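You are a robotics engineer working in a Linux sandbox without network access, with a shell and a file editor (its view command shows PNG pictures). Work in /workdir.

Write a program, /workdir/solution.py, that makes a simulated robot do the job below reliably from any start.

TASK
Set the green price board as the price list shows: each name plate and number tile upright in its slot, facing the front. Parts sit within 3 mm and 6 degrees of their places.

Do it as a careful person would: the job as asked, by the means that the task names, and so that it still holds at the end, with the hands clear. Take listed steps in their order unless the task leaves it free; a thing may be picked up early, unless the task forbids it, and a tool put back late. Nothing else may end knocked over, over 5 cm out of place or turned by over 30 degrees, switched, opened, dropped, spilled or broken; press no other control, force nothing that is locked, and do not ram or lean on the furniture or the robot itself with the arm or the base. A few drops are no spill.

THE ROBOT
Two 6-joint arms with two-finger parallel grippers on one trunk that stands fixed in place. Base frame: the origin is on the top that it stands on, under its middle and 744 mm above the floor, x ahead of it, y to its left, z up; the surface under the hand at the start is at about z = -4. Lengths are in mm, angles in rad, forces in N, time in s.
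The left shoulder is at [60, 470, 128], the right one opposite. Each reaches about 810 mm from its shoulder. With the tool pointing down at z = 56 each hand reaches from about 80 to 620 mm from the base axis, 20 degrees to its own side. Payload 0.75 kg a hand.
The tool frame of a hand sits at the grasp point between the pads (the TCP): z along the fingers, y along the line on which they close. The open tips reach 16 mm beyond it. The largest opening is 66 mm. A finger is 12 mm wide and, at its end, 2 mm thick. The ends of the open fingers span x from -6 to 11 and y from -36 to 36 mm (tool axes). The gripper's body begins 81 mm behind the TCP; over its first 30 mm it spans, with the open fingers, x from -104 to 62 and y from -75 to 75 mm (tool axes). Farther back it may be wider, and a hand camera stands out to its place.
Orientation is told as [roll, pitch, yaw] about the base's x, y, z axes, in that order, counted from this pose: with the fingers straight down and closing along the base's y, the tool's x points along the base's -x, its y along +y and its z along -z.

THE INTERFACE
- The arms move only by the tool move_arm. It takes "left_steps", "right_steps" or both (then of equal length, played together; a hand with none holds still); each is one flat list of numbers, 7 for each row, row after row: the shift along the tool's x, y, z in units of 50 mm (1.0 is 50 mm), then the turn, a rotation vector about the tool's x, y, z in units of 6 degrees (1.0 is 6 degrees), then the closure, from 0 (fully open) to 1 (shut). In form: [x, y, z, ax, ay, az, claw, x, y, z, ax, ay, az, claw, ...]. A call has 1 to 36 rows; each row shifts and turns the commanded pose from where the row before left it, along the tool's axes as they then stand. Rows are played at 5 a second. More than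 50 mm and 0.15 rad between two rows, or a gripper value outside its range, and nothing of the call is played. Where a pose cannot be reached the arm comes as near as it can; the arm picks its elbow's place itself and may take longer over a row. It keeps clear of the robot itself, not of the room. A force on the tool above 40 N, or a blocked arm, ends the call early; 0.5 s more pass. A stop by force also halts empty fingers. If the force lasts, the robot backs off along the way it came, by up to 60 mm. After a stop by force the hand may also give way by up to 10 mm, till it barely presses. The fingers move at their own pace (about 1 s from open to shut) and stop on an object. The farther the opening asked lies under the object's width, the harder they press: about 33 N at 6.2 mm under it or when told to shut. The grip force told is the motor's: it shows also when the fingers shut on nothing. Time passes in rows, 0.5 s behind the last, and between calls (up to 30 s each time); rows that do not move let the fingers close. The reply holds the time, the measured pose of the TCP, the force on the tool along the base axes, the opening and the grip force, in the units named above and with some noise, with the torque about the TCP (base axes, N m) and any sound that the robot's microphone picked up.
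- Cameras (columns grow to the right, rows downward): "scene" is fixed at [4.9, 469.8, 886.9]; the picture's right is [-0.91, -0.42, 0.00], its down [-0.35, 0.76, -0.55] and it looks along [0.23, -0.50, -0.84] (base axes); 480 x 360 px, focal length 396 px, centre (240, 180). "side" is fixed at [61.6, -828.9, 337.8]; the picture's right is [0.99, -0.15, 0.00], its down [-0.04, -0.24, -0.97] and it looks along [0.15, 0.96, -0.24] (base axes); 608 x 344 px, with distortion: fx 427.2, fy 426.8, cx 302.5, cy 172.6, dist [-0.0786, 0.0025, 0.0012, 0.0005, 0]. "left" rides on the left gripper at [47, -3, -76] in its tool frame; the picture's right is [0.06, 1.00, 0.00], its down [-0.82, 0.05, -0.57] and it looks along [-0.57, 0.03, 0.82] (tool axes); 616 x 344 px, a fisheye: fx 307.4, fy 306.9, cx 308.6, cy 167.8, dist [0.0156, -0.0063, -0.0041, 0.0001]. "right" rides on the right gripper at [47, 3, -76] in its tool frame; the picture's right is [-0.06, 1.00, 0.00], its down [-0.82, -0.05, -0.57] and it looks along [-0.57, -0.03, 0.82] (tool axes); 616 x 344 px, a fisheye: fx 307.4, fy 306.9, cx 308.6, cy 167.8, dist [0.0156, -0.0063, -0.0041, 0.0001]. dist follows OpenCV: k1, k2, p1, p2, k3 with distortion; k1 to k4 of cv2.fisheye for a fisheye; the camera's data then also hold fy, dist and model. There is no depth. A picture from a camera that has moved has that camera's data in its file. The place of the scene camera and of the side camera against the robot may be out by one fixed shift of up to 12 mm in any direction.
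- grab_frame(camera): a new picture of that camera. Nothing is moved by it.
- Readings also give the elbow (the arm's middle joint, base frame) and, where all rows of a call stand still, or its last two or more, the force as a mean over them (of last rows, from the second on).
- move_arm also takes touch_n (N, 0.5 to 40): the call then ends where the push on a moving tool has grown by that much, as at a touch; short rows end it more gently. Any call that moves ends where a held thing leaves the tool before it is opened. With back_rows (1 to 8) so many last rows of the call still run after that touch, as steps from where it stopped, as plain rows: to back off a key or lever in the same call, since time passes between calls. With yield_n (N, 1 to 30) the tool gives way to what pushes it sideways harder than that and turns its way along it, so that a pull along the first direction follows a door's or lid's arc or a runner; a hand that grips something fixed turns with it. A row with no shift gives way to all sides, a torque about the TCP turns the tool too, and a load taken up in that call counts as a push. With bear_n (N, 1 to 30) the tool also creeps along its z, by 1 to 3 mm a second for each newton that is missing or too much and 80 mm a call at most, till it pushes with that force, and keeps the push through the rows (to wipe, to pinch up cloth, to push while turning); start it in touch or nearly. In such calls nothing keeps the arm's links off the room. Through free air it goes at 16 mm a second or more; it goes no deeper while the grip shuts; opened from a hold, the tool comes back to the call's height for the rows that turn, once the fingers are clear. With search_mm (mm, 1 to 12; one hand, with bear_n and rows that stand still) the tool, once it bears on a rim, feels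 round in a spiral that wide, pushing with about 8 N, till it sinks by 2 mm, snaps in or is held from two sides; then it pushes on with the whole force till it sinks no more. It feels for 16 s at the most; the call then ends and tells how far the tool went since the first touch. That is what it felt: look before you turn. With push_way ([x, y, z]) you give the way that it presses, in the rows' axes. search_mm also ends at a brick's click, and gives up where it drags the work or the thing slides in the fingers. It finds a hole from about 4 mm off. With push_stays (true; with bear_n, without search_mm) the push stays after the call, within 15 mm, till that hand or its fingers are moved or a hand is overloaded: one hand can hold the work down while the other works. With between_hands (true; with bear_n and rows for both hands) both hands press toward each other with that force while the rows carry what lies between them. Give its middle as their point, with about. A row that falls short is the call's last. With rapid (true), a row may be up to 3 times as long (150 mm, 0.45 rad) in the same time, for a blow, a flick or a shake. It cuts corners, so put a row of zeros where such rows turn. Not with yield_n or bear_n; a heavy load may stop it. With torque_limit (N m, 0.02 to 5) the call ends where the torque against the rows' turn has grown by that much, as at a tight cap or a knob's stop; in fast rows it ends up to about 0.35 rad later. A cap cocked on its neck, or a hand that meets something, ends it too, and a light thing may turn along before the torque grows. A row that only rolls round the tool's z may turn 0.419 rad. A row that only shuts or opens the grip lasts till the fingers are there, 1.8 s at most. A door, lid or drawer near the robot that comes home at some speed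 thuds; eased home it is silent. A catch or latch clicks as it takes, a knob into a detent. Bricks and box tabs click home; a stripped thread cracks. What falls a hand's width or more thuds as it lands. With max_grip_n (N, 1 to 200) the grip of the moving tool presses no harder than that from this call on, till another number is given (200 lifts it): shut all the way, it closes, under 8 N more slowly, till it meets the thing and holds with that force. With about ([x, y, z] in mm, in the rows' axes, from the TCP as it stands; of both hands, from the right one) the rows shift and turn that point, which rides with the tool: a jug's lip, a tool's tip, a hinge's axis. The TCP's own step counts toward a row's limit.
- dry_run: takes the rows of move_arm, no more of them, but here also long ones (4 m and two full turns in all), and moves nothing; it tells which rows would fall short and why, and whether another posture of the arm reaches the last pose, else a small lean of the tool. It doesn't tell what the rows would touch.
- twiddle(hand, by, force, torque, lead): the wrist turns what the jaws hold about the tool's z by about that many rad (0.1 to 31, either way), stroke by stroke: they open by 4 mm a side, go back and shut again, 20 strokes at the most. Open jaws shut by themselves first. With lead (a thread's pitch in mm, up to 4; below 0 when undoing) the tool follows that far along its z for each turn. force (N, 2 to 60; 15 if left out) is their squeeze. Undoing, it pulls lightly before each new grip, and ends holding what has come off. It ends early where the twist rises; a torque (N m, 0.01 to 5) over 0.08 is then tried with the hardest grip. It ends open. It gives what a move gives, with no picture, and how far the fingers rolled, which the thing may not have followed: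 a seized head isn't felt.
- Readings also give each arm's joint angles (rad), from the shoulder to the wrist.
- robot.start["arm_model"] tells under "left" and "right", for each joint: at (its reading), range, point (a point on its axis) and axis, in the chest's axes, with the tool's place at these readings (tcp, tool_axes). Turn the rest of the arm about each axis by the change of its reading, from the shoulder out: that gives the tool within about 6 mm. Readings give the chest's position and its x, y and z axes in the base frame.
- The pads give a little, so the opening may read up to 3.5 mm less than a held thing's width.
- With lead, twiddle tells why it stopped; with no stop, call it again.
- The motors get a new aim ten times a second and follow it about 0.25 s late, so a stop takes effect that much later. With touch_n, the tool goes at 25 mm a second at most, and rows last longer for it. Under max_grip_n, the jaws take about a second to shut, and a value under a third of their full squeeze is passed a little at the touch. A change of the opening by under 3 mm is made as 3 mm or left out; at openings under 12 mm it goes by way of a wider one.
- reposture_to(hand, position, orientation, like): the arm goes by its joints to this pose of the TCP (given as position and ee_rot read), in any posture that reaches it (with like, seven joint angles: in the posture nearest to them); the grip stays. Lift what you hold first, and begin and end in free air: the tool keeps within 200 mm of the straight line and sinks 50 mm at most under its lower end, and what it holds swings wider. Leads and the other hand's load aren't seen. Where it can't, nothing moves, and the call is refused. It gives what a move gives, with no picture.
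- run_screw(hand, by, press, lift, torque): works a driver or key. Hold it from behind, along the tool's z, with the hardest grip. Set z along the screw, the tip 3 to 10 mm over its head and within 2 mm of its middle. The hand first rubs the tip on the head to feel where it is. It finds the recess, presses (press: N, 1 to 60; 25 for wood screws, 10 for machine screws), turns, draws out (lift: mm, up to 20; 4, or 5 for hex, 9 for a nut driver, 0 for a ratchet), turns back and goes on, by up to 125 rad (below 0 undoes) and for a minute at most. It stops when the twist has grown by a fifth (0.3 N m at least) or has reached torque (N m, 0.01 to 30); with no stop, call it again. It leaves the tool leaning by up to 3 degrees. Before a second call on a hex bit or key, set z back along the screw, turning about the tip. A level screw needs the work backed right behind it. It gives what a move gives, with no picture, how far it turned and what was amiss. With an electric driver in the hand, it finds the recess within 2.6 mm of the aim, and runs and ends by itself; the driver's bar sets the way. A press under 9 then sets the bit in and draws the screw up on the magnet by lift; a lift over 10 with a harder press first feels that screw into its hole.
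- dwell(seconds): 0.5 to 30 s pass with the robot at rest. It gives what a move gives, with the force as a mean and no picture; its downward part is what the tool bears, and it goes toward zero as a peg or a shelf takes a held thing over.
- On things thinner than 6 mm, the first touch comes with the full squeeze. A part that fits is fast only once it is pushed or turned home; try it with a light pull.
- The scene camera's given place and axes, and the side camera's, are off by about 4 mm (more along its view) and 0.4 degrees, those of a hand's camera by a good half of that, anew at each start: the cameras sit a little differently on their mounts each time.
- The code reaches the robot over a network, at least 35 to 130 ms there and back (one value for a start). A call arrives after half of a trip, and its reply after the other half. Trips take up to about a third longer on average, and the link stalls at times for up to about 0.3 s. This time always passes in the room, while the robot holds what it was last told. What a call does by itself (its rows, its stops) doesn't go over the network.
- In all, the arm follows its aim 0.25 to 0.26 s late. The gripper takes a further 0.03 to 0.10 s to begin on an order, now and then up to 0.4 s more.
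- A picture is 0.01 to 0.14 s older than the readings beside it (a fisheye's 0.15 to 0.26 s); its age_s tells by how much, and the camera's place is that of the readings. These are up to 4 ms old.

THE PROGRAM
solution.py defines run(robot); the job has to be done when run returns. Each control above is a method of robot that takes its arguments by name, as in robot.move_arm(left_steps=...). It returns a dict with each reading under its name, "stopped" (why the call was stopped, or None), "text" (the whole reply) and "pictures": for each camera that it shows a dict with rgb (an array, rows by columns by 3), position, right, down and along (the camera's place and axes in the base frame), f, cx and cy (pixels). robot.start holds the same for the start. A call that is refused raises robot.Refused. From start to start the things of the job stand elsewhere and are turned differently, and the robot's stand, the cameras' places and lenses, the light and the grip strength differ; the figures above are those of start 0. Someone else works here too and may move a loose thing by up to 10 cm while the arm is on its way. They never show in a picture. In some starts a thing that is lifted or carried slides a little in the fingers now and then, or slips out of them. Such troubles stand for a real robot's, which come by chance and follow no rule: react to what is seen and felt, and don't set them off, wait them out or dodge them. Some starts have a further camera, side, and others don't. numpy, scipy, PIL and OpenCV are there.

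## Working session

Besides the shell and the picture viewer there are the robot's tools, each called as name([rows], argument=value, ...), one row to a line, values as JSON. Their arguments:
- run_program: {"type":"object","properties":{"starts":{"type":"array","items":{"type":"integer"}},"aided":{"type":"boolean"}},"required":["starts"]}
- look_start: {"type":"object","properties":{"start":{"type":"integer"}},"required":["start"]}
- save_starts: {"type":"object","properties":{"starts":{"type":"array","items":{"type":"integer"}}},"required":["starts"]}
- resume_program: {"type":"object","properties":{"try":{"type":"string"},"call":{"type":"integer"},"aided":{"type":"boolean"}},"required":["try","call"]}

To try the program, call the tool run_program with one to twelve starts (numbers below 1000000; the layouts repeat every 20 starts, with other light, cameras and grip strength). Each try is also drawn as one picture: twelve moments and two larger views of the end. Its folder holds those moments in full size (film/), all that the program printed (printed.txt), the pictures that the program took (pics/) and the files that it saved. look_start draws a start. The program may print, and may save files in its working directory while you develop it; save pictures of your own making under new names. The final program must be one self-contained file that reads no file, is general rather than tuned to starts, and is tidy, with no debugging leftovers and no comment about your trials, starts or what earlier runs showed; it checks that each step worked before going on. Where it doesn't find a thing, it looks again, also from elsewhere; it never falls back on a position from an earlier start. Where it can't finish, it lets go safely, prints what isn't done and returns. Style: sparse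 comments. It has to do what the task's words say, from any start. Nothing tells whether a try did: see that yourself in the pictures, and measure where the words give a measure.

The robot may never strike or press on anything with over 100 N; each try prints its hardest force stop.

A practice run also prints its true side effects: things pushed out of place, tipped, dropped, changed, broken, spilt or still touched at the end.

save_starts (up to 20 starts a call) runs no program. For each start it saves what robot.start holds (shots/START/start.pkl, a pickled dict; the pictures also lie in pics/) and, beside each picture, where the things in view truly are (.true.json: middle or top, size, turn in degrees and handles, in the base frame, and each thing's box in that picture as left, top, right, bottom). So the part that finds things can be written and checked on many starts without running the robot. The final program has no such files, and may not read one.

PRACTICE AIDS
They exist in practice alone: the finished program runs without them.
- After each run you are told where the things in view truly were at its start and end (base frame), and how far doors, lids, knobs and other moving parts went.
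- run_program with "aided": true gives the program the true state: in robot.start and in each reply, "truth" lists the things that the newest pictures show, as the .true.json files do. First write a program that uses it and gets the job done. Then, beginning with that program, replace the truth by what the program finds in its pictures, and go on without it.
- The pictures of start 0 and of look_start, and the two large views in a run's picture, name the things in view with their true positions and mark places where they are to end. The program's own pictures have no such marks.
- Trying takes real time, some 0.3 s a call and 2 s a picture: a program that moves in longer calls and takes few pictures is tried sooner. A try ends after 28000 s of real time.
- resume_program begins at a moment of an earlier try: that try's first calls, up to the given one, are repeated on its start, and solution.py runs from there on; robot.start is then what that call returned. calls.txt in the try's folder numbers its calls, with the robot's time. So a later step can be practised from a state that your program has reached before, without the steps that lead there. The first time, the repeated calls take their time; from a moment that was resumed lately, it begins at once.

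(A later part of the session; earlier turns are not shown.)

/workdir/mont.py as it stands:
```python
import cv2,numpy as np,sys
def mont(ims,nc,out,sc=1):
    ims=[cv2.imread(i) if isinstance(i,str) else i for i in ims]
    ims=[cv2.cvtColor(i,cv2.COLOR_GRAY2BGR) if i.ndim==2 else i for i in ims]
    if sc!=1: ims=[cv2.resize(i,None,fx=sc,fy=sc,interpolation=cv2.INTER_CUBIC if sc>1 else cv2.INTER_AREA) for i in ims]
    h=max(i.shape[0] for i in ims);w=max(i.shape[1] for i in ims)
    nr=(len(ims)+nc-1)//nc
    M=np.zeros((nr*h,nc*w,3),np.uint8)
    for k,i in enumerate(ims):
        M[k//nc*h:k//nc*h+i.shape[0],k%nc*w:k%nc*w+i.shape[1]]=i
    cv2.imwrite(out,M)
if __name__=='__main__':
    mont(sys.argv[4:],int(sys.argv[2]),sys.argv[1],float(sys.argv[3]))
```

View /workdir/v/a.png

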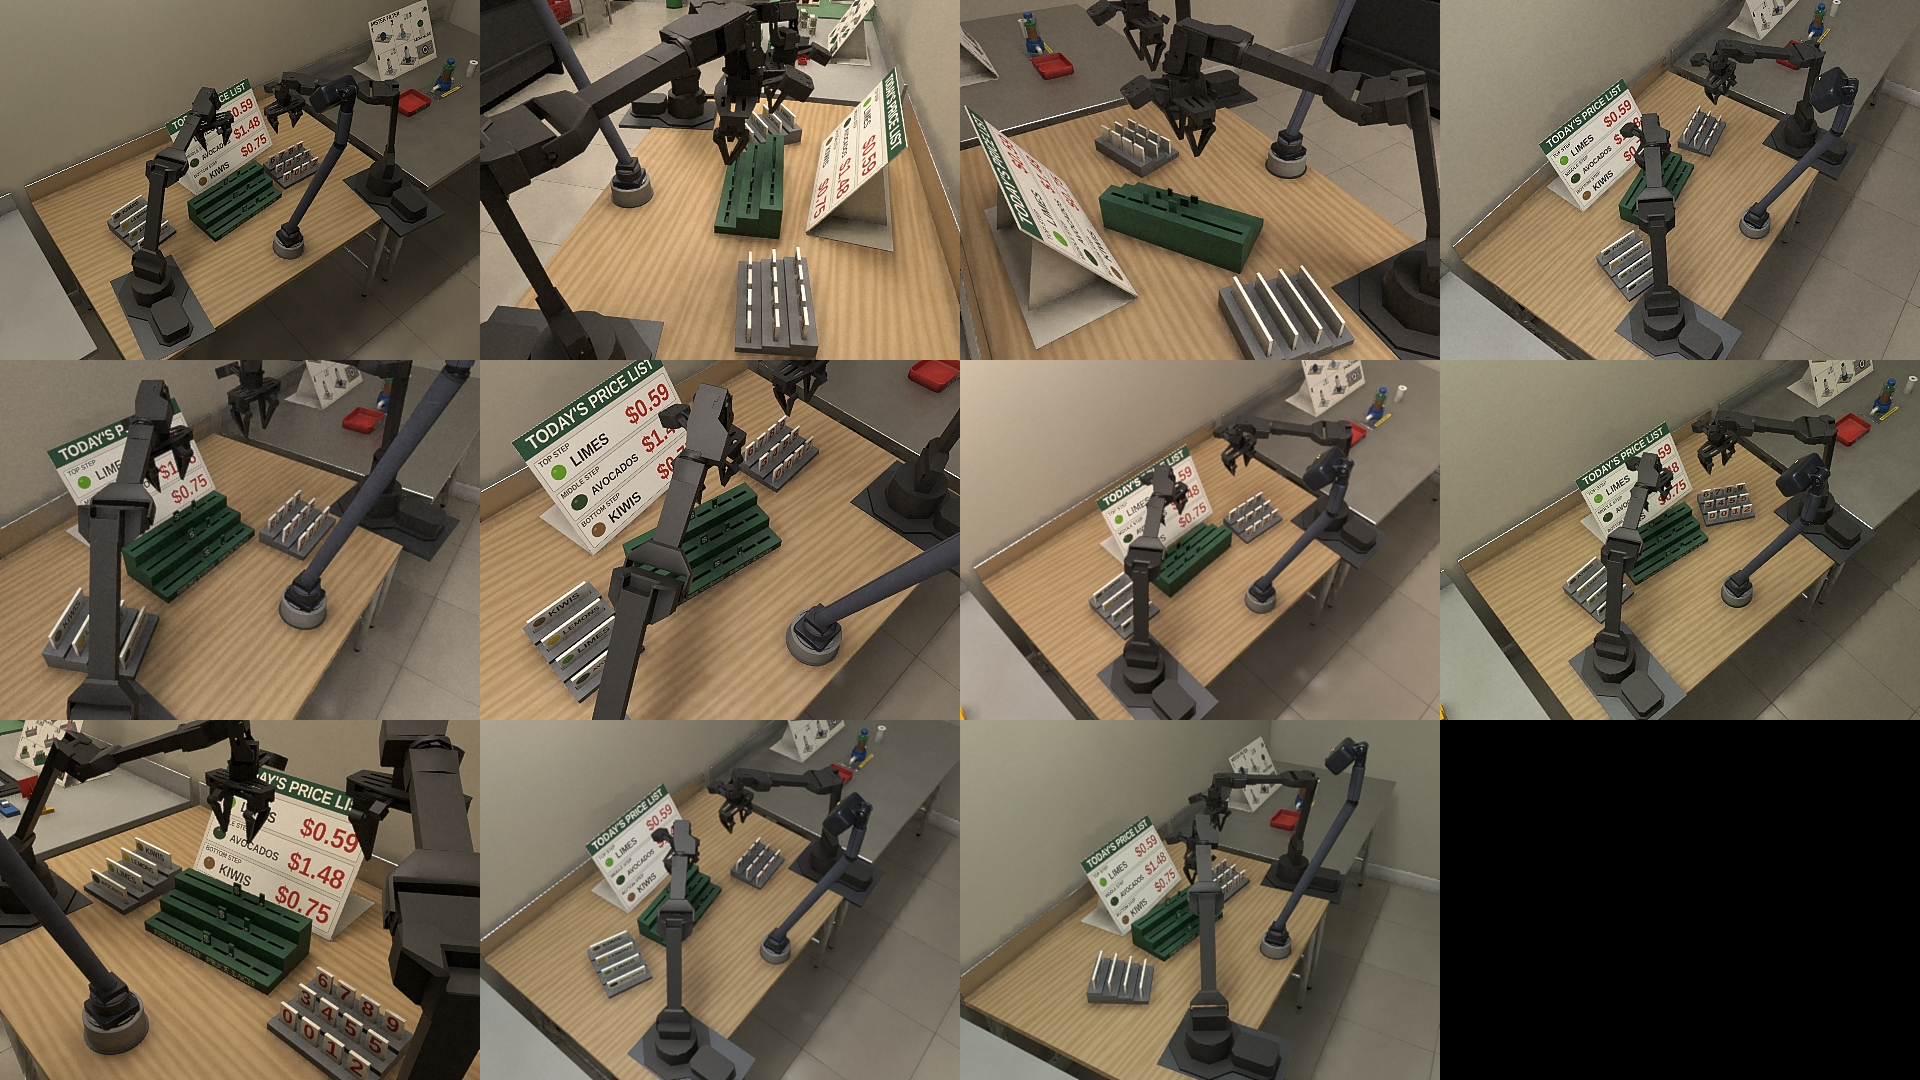

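```bash
cd /workdir; python3 mont.py v/a.png 2 1.5 shots/15/pics/000_side.png shots/15/pics/000_left.png shots/11/pics/000_side.png shots/6/pics/000_left.png shots/5/pics/000_right.png shots/8/pics/000_side.png; cat shots/15/pics/000_left.true.json | head -c 600
```

```text
{"time_s": 0.0, "things": [{"name": "price board", "centre": [304.0, 65.0, 56.0], "size": [324.0, 150.0, 120.0], "yaw": 93.0, "tilt": 0, "foot_top_z": [-4.0, 116.0], "box": [53, -65, 516, 103]}, {"name": "kiwi name plate", "centre": [362.0, 368.0, 59.0], "size": [130.0, 6.0, 52.0], "yaw": -88.0, "tilt": 0, "foot_top_z": [33.0, 85.0], "box": [504, 96, 606, 130]}, {"name": "number zero tile", "centre": [223.0, -179.0, 29.0], "size": [34.0, 6.0, 52.0], "yaw": -94.0, "tilt": 0, "foot_top_z": [3.0, 55.0], "box": [37, -57, 94, -15]}, {"name": "number seven tile", "centre": [312.0, -231.0, 49.0], "si
```

View /workdir/v/a.png

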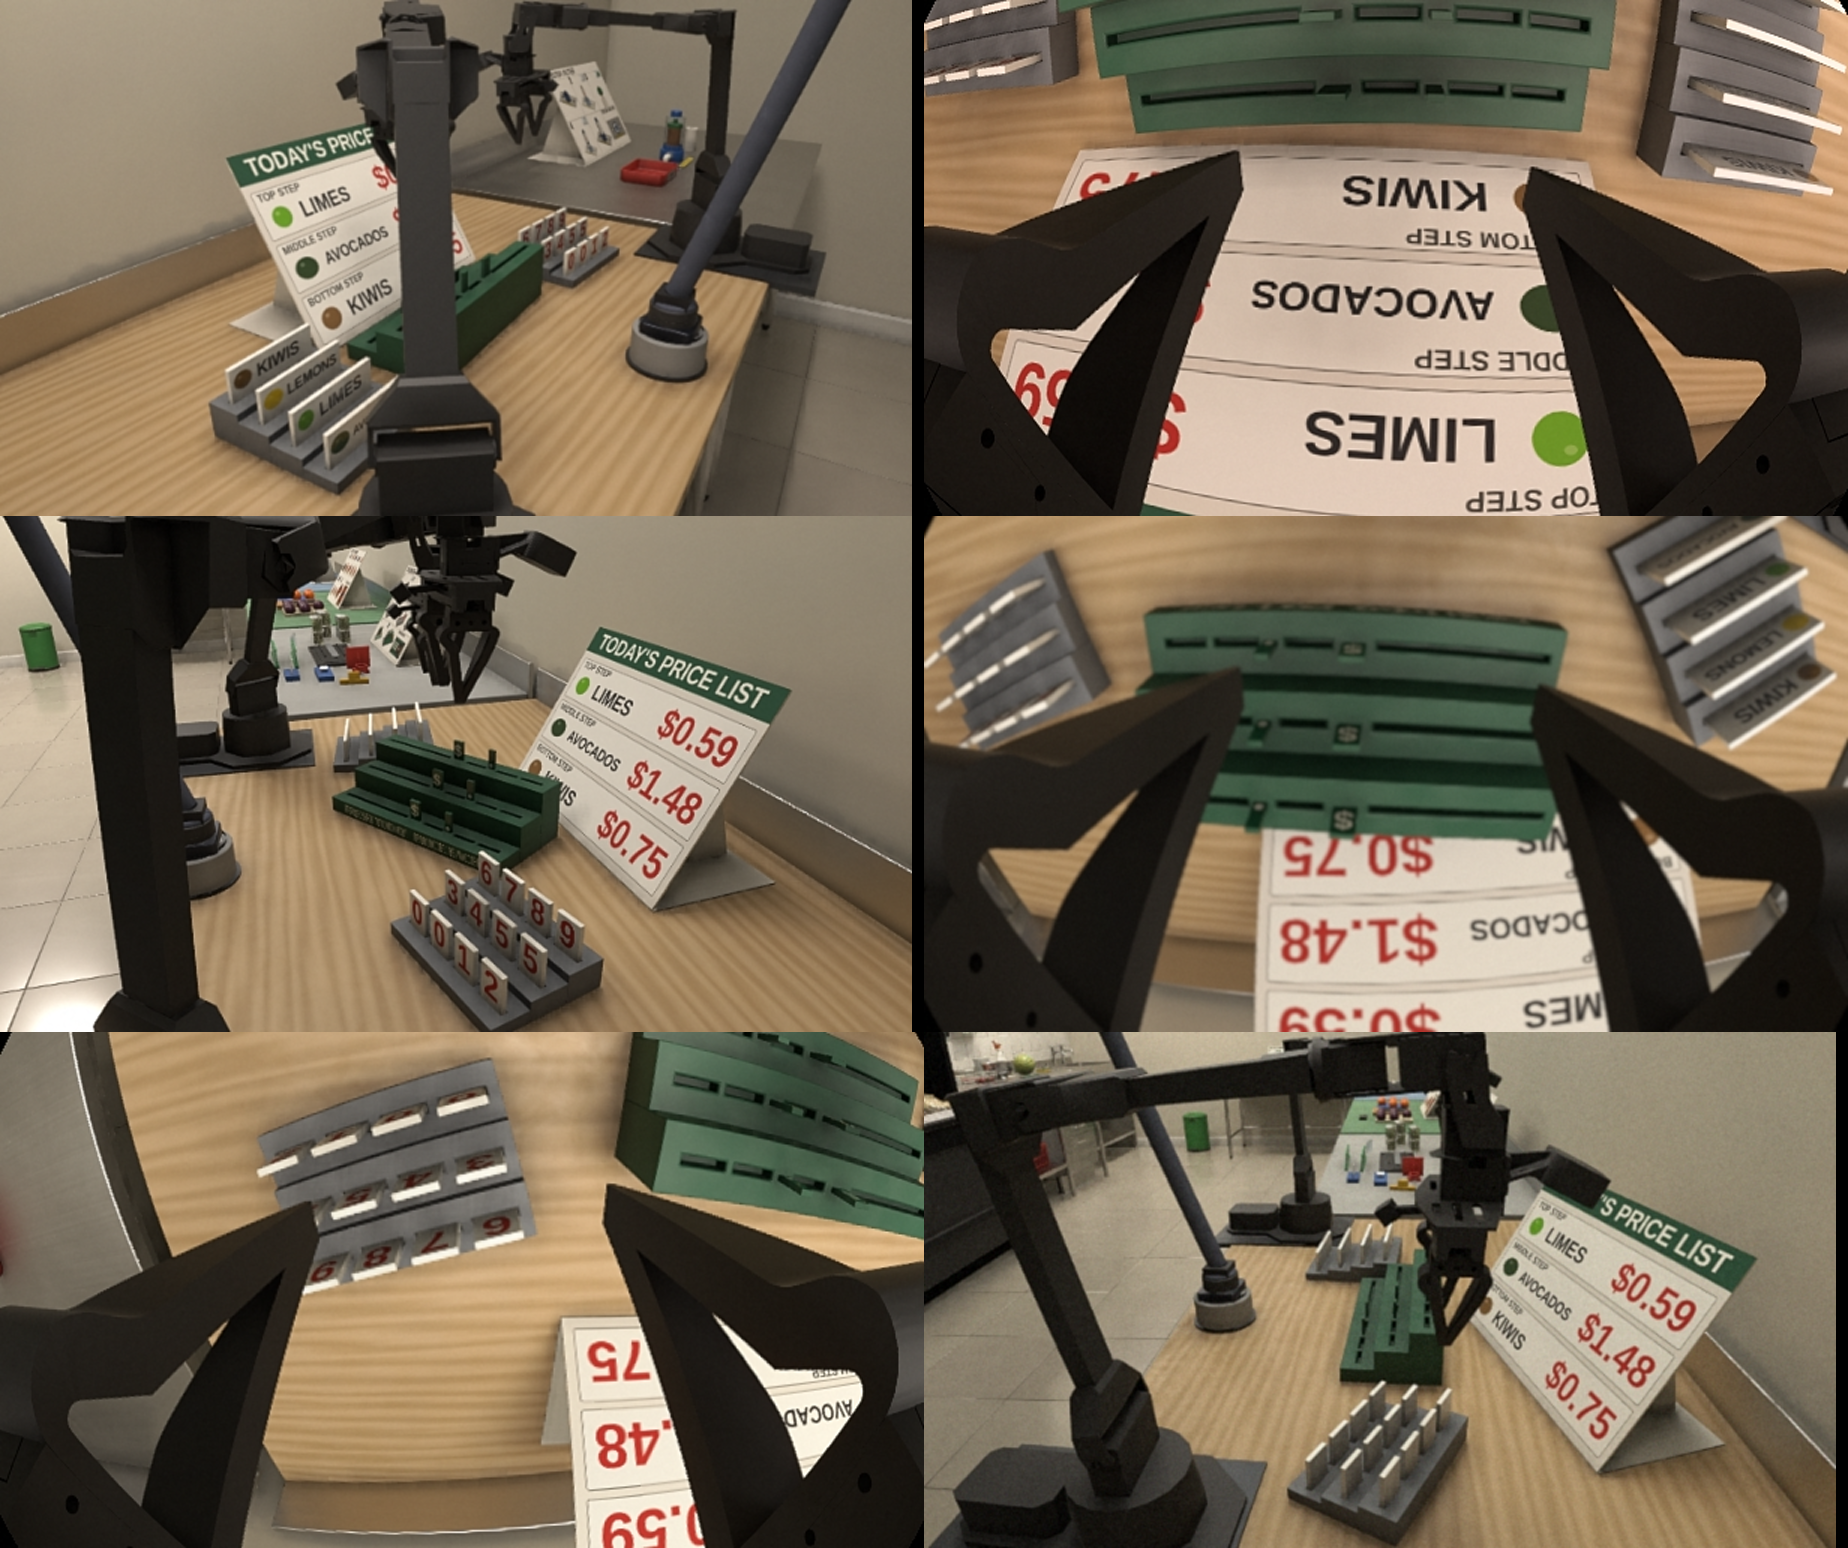

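```bash
cd /workdir; cat > solution.py <<'E'
import numpy as np, pickle, time
from scipy.spatial.transform import Rotation as Rot
R0=np.diag([-1.,1,-1])
def pose(r,h):
    T=np.eye(4);T[:3,:3]=Rot.from_euler('xyz',r[h+'_ee_rot']).as_matrix()@R0;T[:3,3]=r[h+'_position'];return T
def mk(p,yaw,lean=0,roll=0):
    T=np.eye(4);T[:3,:3]=Rot.from_euler('ZYX',[yaw,-lean,roll],degrees=True).as_matrix()@R0;T[:3,3]=p;return T
def rows(A,B,c,v=30,w=0.12):
    d=B[:3,3]-A[:3,3];rv=Rot.from_matrix(A[:3,:3].T@B[:3,:3]).as_rotvec()
    n=max(1,int(np.ceil(max(np.linalg.norm(d)/v,np.linalg.norm(rv)/w))))
    out=[]
    for i in range(n):
        R=A[:3,:3]@Rot.from_rotvec(rv*i/n).as_matrix()
        out+=list(R.T@d/n/50)+list(np.degrees(rv)/n/6)+[c]
    return [float(x) for x in out]
def run(robot):
    log=[('start',robot.start)]
    cmd={h:pose(robot.start,h) for h in('left','right')}
    def go(h,T,c=0,hold=0):
        t=time.time()
        r=robot.move_arm(**{h+'_steps':rows(cmd[h],T,c)+[0,0,0,0,0,0,c]*hold})
        cmd[h]=T
        M=pose(r,h)
        print(h,r['time_s'],T[:3,3],'err',(M[:3,3]-T[:3,3]).round(1),np.degrees(Rot.from_matrix(M[:3,:3]@T[:3,:3].T).as_rotvec()).round(2),r[h+'_contact_force'],r['stopped'],list(r['pictures']),round(time.time()-t,2),r[h+'_opening'])
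        log.append(('move',r))
        return r
    def pic(h):
        r=robot.grab_frame(camera=h);log.append(('pic',r));return r
    r=go('left',mk([300,330,220],-90));print(r['text']);print(r.keys())
    r=pic('left');print(r['text']);print(r.keys())
    go('right',mk([280,-280,200],75));pic('right');pic('scene')
    go('right',mk([280,-280,200],75))
    go('right',mk([280,-280,200],75))
    go('right',mk([280,-280,120],75),0.6);pic('right')
    go('right',mk([280,-280,120],75,25),0.6);pic('right')
    go('right',mk([280,-280,200],75,25),0.6)
    go('right',mk([300,-80,200],81,0),0);pic('right')
    go('right',mk([300,-80,140],81,0),0);pic('right')
    go('right',mk([300,-80,140],81,25),0.9);pic('right')
    go('right',mk([250,-60,100],81,0),0.9);pic('right')
    for k in range(1,7): go('right',mk([250+k,-60,100],81,0),0.9)
    for k in range(5,-3,-1): go('right',mk([250+k,-60,100],81,0),0.9)
    go('right',mk([240,-60,150],0,0),0);pic('right')
    go('right',mk([200,-60,80],0,20),0);pic('right')
    go('right',mk([200,-60,200],0,20),0)
    go('right',mk([250,-300,220],30,0),0)
    go('left',mk([300,300,130],-96),0.6);pic('left')
    go('left',mk([300,300,200],-96),0.6)
    go('left',mk([320,100,200],-99),0);pic('left')
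    go('left',mk([320,100,130],-99),0.9);pic('left')
    go('left',mk([320,20,160],-99),0);pic('left')
    go('left',mk([330,20,200],-9,-20),0);pic('left')
    print(robot.dry_run(left_steps=[0,-6,0,0,0,0,0]))
    pickle.dump([(k,{a:(dict(b) if a=='pictures' else b) for a,b in r.items()}) for k,r in log],open('log.pkl','wb'))
E
```

```text
(no output)
```

run_program(starts=[0], aided=true)

```text
start 0: the program ran to its end; ended at 48 s after 52 calls; force stops 0; side effects: none; picture: runs/002_start0/film.png
truly, at the start (base frame, mm): price board middle [312.0, 19.0, 56.0], turned -99.0 degrees; kiwi name plate middle [369.0, 284.0, 59.0], turned -96.0 degrees; number zero tile middle [247.0, -206.0, 29.0], turned -106.0 degrees; number seven tile middle [323.0, -275.0, 49.0], turned -106.0 degrees; number five tile middle [266.0, -307.0, 39.0], turned -106.0 degrees; avocado name plate middle [232.0, 298.0, 29.0], turned -96.0 degrees; number one tile middle [222.0, -294.0, 29.0], turned -106.0 degrees; number four tile middle [279.0, -262.0, 39.0], turned -106.0 degrees; number eight tile middle [311.0, -319.0, 49.0], turned -106.0 degrees; lime name plate middle [278.0, 293.0, 39.0], turned -96.0 degrees; number zero tile middle [234.0, -250.0, 29.0], turned -106.0 degrees; number five tile middle [254.0, -351.0, 39.0], turned -106.0 degrees; number nine tile middle [298.0, -363.0, 49.0], turned -106.0 degrees; price list middle [525.0, 81.0, 129.0], turned -96.0 degrees; number six tile middle [335.0, -230.0, 49.0], turned -106.0 degrees; number three tile middle [291.0, -218.0, 39.0], turned -106.0 degrees
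truly, at the end (base frame, mm): price board middle [312.0, 19.0, 56.0], turned -99.0 degrees; kiwi name plate middle [369.0, 284.0, 59.0], turned -96.0 degrees; number zero tile middle [247.0, -206.0, 29.0], turned -106.0 degrees; number seven tile middle [323.0, -275.0, 49.0], turned -106.0 degrees; number five tile middle [266.0, -307.0, 39.0], turned -106.0 degrees; avocado name plate middle [232.0, 298.0, 29.0], turned -96.0 degrees; number one tile middle [222.0, -294.0, 29.0], turned -106.0 degrees; number four tile middle [279.0, -262.0, 39.0], turned -106.0 degrees; number eight tile middle [311.0, -319.0, 49.0], turned -106.0 degrees; lime name plate middle [278.0, 293.0, 39.0], turned -96.0 degrees; number zero tile middle [234.0, -250.0, 29.0], turned -106.0 degrees; number five tile middle [254.0, -351.0, 39.0], turned -106.0 degrees; number nine tile middle [298.0, -363.0, 49.0], turned -106.0 degrees; number two tile middle [210.0, -339.0, 29.0], turned -106.0 degrees; number six tile middle [335.0, -230.0, 49.0], turned -106.0 degrees; number three tile middle [291.0, -218.0, 39.0], turned -106.0 degrees
es the last pose from here)', 'left hand would fall short': 'row 1 (row 1: the arm is stretched; short by 290.0 mm and 0.0 rad; no clear posture reaches the last pose from here)', 'truth': [{'name': 'price board', 'centre': [312.0, 19.0, 56.0], 'size': [324.0, 150.0, 120.0], 'yaw': -99.0, 'tilt': 0, 'foot_top_z': [-4.0, 116.0]}, {'name': 'kiwi name plate', 'centre': [369.0, 284.0, 59.0], 'size': [130.0, 6.0, 52.0], 'yaw': -96.0, 'tilt': 0, 'foot_top_z': [33.0, 85.0]}, {'name': 'number zero tile', 'centre': [247.0, -206.0, 29.0], 'size': [34.0, 6.0, 52.0], 'yaw': -106.0, 'tilt': 0, 'foot_top_z': [3.0, 55.0]}, {'name': 'number seven tile', 'centre': [323.0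, -275.0, 49.0], 'size': [34.0, 6.0, 52.0], 'yaw': -106.0, 'tilt': 0, 'foot_top_z': [23.0, 75.0]}, {'name': 'number five tile', 'centre': [266.0, -307.0, 39.0], 'size': [34.0, 6.0, 52.0], 'yaw': -106.0, 'tilt': 0, 'foot_top_z': [13.0, 65.0]}, {'name': 'avocado name plate', 'centre': [232.0, 298.0, 29.0], 'size': [130.0, 6.0, 52.0], 'yaw': -96.0, 'tilt': 0, 'foot_top_z': [3.0, 55.0]}, {'name': 'number one tile', 'centre': [222.0, -294.0, 29.0], 'size': [34.0, 6.0, 52.0], 'yaw': -106.0, 'tilt': 0, 'foot_top_z': [3.0, 55.0]}, {'name': 'number four tile', 'centre': [279.0, -262.0, 39.0], 'size': [34.0, 6.0, 52.0], 'yaw': -106.0, 'tilt': 0, 'foot_top_z': [13.0, 65.0]}, {'name': 'number eight tile', 'centre': [311.0, -319.0, 49.0], 'size': [34.0, 6.0, 52.0], 'yaw': -106.0, 'tilt': 0, 'foot_top_z': [23.0, 75.0]}, {'name': 'lime name plate', 'centre': [278.0, 293.0, 39.0], 'size': [130.0, 6.0, 52.0], 'yaw': -96.0, 'tilt': 0, 'foot_top_z': [13.0, 65.0]}, {'name': 'number zero tile', 'centre': [234.0, -250.0, 29.0], 'size': [34.0, 6.0, 52.0], 'yaw': -106.0, 'tilt': 0, 'foot_top_z': [3.0, 55.0]}, {'name': 'number five tile', 'centre': [254.0, -351.0, 39.0], 'size': [34.0, 6.0, 52.0], 'yaw': -106.0, 'tilt': 0, 'foot_top_z': [13.0, 65.0]}, {'name': 'number nine tile', 'centre': [298.0, -363.0, 49.0], 'size': [34.0, 6.0, 52.0], 'yaw': -106.0, 'tilt': 0, 'foot_top_z': [23.0, 75.0]}, {'name': 'number two tile', 'centre': [210.0, -339.0, 29.0], 'size': [34.0, 6.0, 52.0], 'yaw': -106.0, 'tilt': 0, 'foot_top_z': [3.0, 55.0]}, {'name': 'number six tile', 'centre': [335.0, -230.0, 49.0], 'size': [34.0, 6.0, 52.0], 'yaw': -106.0, 'tilt': 0, 'foot_top_z': [23.0, 75.0]}, {'name': 'number three tile', 'centre': [291.0, -218.0, 39.0], 'size': [34.0, 6.0, 52.0], 'yaw': -106.0, 'tilt': 0, 'foot_top_z':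 [13.0, 65.0]}], 'pictures': {}}
```

```bash
cd /workdir; ls runs/002_start0 runs/002_start0/pics | head -80; cut -c1-400 runs/002_start0/printed.txt; head -5 runs/002_start0/calls.txt | cut -c1-300
```

```text
runs/002_start0:
calls.txt
film
film.png
log.pkl
pics
printed.txt
solution.py

runs/002_start0/pics:
000_left.json
000_left.png
000_right.json
000_right.png
000_scene.json
000_scene.png
000_side.json
000_side.png
002_left.json
002_left.png
005_right.json
005_right.png
006_scene.json
006_scene.png
010_right.json
010_right.png
012_right.json
012_right.png
016_right.json
016_right.png
018_right.json
018_right.png
020_right.json
020_right.png
023_right.json
023_right.png
041_right.json
041_right.png
043_right.json
043_right.png
048_left.json
048_left.png
052_left.json
052_left.png
054_left.json
054_left.png
056_left.json
056_left.png
059_left.json
059_left.png
left 3.4 [300. 330. 220.] err [-1.2 -3.6 -1.3] [-0.4   0.63  0.33] [2.5, -1.6, 1.0] None [] 2.28 65.9
time_s: 3.4
left_position: [298.8, 326.4, 218.7]
left_ee_rot: [-0.011, -0.007, -1.565]
left_contact_force: [2.5, -1.6, 1.0]
left_moment: [0.03, 0.07, -0.02]
left_opening: 65.9
left_grip_force: 0.1
left_joint angles: [0.534, -0.262, 0.0, 1.881, 0.01, 1.527, -1.033]
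left_elbow: [43.0, 480.0, 433.1]
right_position: [305.9, -286.0, 333.6]
right_ee_rot: [-0.007, 0.009, 0.0]
right_contact_force: [-0.6, -0.4, -0.8]
right_moment: [0.0, 0.04, 0.02]
right_opening: 65.9
right_grip_force: 0.1
right_joint angles: [0.642, -0.108, 0.0, 1.337, 0.0, 1.925, 0.642]
right_elbow: [81.0, -453.9, 432.9]
left joints allow a turn about the tool's z of: [1.92, -4.014]
chest position: [0.2, 0.1, 128.0]
chest axes: [[1.0, 0.0, 0.0], [0.0, 1.0, 0.0], [0.0, 0.0, 1.0]]
dict_keys(['stopped', 'text', 'time_s', 'left_position', 'left_ee_rot', 'left_contact_force', 'left_moment', 'left_opening', 'left_grip_force', 'left_joint angles', 'left_elbow', 'right_position', 'right_ee_rot', 'right_contact_force', 'right_moment', 'right_opening', 'right_grip_force', 'right_joint angles', 'right_elbow', "left joints allow a turn about the tool's z of", 'chest position', 'chest
taken
dict_keys(['stopped', 'text', 'taken', 'truth', 'pictures'])
right 6.3 [ 280. -280.  200.] err [ 2.8 -0.8 -1. ] [-0.5   0.55 -0.52] [2.5, 1.2, 0.9] None [] 1.82 65.9
right 7.3 [ 280. -280.  200.] err [ 2.8 -0.7 -1.2] [-0.5   0.55 -0.4 ] [3.3, 2.1, 1.7] None [] 0.58 65.9
right 8.1 [ 280. -280.  200.] err [ 2.8 -0.7 -1.2] [-0.5   0.55 -0.4 ] [1.8, 1.7, 1.7] None [] 0.58 65.9
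right 9.3 [ 280. -280.  120.] err [ 3.  -0.3  7.5] [ 0.39 -0.52 -0.  ] [0.7, -0.1, 1.6] None [] 0.93 26.0
right 10.8 [ 280. -280.  120.] err [ 0.9  0.1 -1.8] [-0.84  0.71  0.33] [3.1, 1.1, 0.0] None [] 1.28 26.0
right 12.1 [ 280. -280.  200.] err [-0.2 -1.1 -7.8] [-0.49  0.89  0.22] [0.5, 1.0, -1.2] None [] 0.82 26.0
right 14.1 [300. -80. 200.] err [ 0.9 -1.9  1.5] [ 0.11 -0.02  0.02] [-1.6, -3.6, -1.2] None [] 1.48 65.9
right 15.2 [300. -80. 140.] err [ 2.6 -0.4  7.5] [ 0.13 -0.25 -0.1 ] [0.4, 0.3, 0.1] None [] 0.66 65.9
right 16.7 [300. -80. 140.] err [ 0.4  0.9 -9.2] [-1.72  0.64  0.24] [1.4, 4.4, -0.1] None [] 0.88 6.6
right 18.3 [250. -60. 100.] err [ 3.1 -2.2 -1. ] [ 0.1  -0.13  0.07] [-1.2, -4.0, -0.4] None [] 0.96 6.6
right 19.2 [251. -60. 100.] err [ 1.8 -1.9 -1.2] [-0.14 -0.15  0.02] [-0.8, -3.5, 0.0] None [] 0.52 6.6
right 20.0 [252. -60. 100.] err [ 0.9 -1.7 -1.2] [-0.14 -0.15  0.02] [-1.6, -3.4, -1.6] None [] 0.51 6.6
right 20.8 [253. -60. 100.] err [ 0.3 -1.2 -1.2] [-0.14 -0.15  0.13] [-1.4, -3.8, 0.3] None [] 0.53 6.6
right 21.6 [254. -60. 100.] err [-0.3 -0.3 -0.9] [-0.14 -0.15  0.13] [-1.8, -3.3, -1.2] None [] 0.51 6.6
right 22.4 [255. -60. 100.] err [-0.5 -0.3 -0.2] [-0.14 -0.15  0.13] [-2.0, -3.5, -1.1] None [] 0.51 6.6
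right 23.2 [256. -60. 100.] err [-1.3  0.1 -0.2] [-0.14 -0.15  0.13] [0.0, -3.5, -0.8] None [] 0.5 6.6
right 24.0 [255. -60. 100.] err [-0.4  0.   0.3] [-0.25 -0.13  0.13] [-2.6, -3.8, -0.5] None [] 0.51 6.6
right 24.8 [254. -60. 100.] err [0.6 0.  0.3] [-0.25 -0.13  0.13] [-1.8, -3.6, -0.4] None [] 0.59 6.6
right 25.6 [253. -60. 100.] err [1.6 0.  0.3] [-0.25 -0.13  0.13] [-2.0, -2.4, -0.7] None [] 0.54 6.6
right 26.4 [252. -60. 100.] err [2.6 0.  0.3] [-0.25 -0.13  0.02] [-1.3, -1.2, 0.0] None [] 0.54 6.6
right 27.2 [251. -60. 100.] err [3.3 0.2 0.3] [-0.25 -0.13  0.02] [0.3, 0.1, 0.2] None [] 0.54 6.6
right 28.0 [250. -60. 100.] err [ 3.3  0.  -0.4] [-0.25 -0.13  0.02] [2.3, 2.0, 1.0] None [] 0.58 6.6
right 28.8 [249. -60. 100.] err [ 2.5 -0.4 -2.1] [-0.41 -0.05  0.02] [1.4, 2.0, 1.7] None [] 0.58 6.6
right 29.6 [248. -60. 100.] err [ 2.1 -0.7 -3.3] [-0.64 -0.01  0.02] [0.7, 1.8, 0.8] None [] 0.52 6.6
right 32.6 [240. -60. 150.] err [  1.2  -1.2 -16.5] [-2.12  0.57  0.24] [-0.1, 0.1, -1.8] None [] 2.0 65.9
right 33.9 [200. -60.  80.] err [ 2.2 -1.2 -4.2] [-1.13  0.29 -0.18] [0.7, 2.7, -0.5] None [] 0.81 65.9
right 35.4 [200. -60. 200.] err [  1.4   0.1 -14.1] [-1.99 -0.13  0.3 ] [0.2, 0.9, -0.9] None [] 0.92 65.9
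right 37.8 [ 250. -300.  220.] err [ 2.7  2.5 -1. ] [-0.26 -0.35 -0.03] [1.7, 3.0, 1.9] None [] 1.74 65.9
left 39.2 [300. 300. 130.] err [ 0.9 -1.7  6.9] [-1.37 -0.49  0.5 ] [1.6, -0.1, 2.7] None [] 1.02 26.0
left 40.5 [300. 300. 200.] err [ 0.7 -0.4 -9.2] [-0.16  1.23  0.2 ] [-0.3, -0.3, -2.7] None [] 0.82 26.0
left 42.5 [320. 100. 200.] err [-2.   2.2  2.6] [-0.37  0.23 -0.01] [-2.5, 4.6, -2.1] None [] 1.39 65.9
left 43.9 [320. 100. 130.] err [ 0.  -2.4 10.5] [-1.   -0.48 -0.  ] [0.6, -0.3, 1.2] None [] 0.79 6.6
left 45.2 [320.  20. 160.] err [-2.1  1.7  2.8] [-0.28  0.04 -0.01] [-3.6, 5.0, -2.5] None [] 0.81 65.9
left 47.5 [330.  20. 200.] err [ -6.8   1.7 -15.8] [ -9.39  -7.2  -43.56] [0.5, -0.1, 0.3] None [] 1.53 65.9
{'stopped': None, 'text': 'left hand would fall short: row 1 (row 1: the arm is stretched; short by 290.0 mm and 0.0 rad; no clear posture reaches the last pose from here)', 'left hand would fall short': 'row 1 (row 1: the arm is stretched; short by 290.0 mm and 0.0 rad; no clear posture reaches the last pose from here)', 'truth': [{'name': 'price board', 'centre': [312.0, 19.0, 56.0], 'size': [32
1 3.4 s move_arm
2 3.5 s grab_frame
3 6.3 s move_arm
4 6.4 s grab_frame
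5 6.5 s grab_frame
```

```bash
cd /workdir; python3 -c "
import pickle
L=pickle.load(open('runs/002_start0/log.pkl','rb'))
print(L[-2][1]['text'])
"; cd runs/002_start0/pics; python3 /workdir/mont.py /workdir/v/a.png 2 1.5 002_left.png 005_right.png 010_right.png 012_right.png 016_right.png 018_right.png 020_right.png 023_right.png;  python3 /workdir/mont.py /workdir/v/b.png 2 1.5 041_right.png 043_right.png 048_left.png 052_left.png 054_left.png 056_left.png
```

```text
time_s: 47.5
left_position: [323.2, 21.7, 184.2]
left_ee_rot: [-0.075, 0.161, -0.939]
left_contact_force: [0.5, -0.1, 0.3]
left_moment: [-0.1, -0.07, 0.02]
left_opening: 65.9
left_grip_force: 0.1
left_joint angles: [1.007, 0.932, 0.0, 0.222, 0.101, 2.142, 0.122]
left_elbow: [208.0, 236.1, 259.1]
left hand out of reach, approached as far as the arm can: row 8 (row 8: the arm is stretched; short by 3.0 mm and 0.052 rad)
right_position: [252.5, -298.3, 218.8]
right_ee_rot: [-0.005, -0.002, 0.524]
right_contact_force: [1.6, 1.7, 1.1]
right_moment: [0.08, -0.1, 0.01]
right_opening: 65.9
right_grip_force: 0.0
right_joint angles: [0.733, -0.333, 0.0, 1.946, -0.005, 1.529, 0.209]
right_elbow: [29.0, -497.9, 431.1]
left joints allow a turn about the tool's z of: [3.142, -2.793]
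chest position: [0.2, 0.1, 128.0]
chest axes: [[1.0, 0.0, 0.0], [0.0, 1.0, 0.0], [0.0, 0.0, 1.0]]
```

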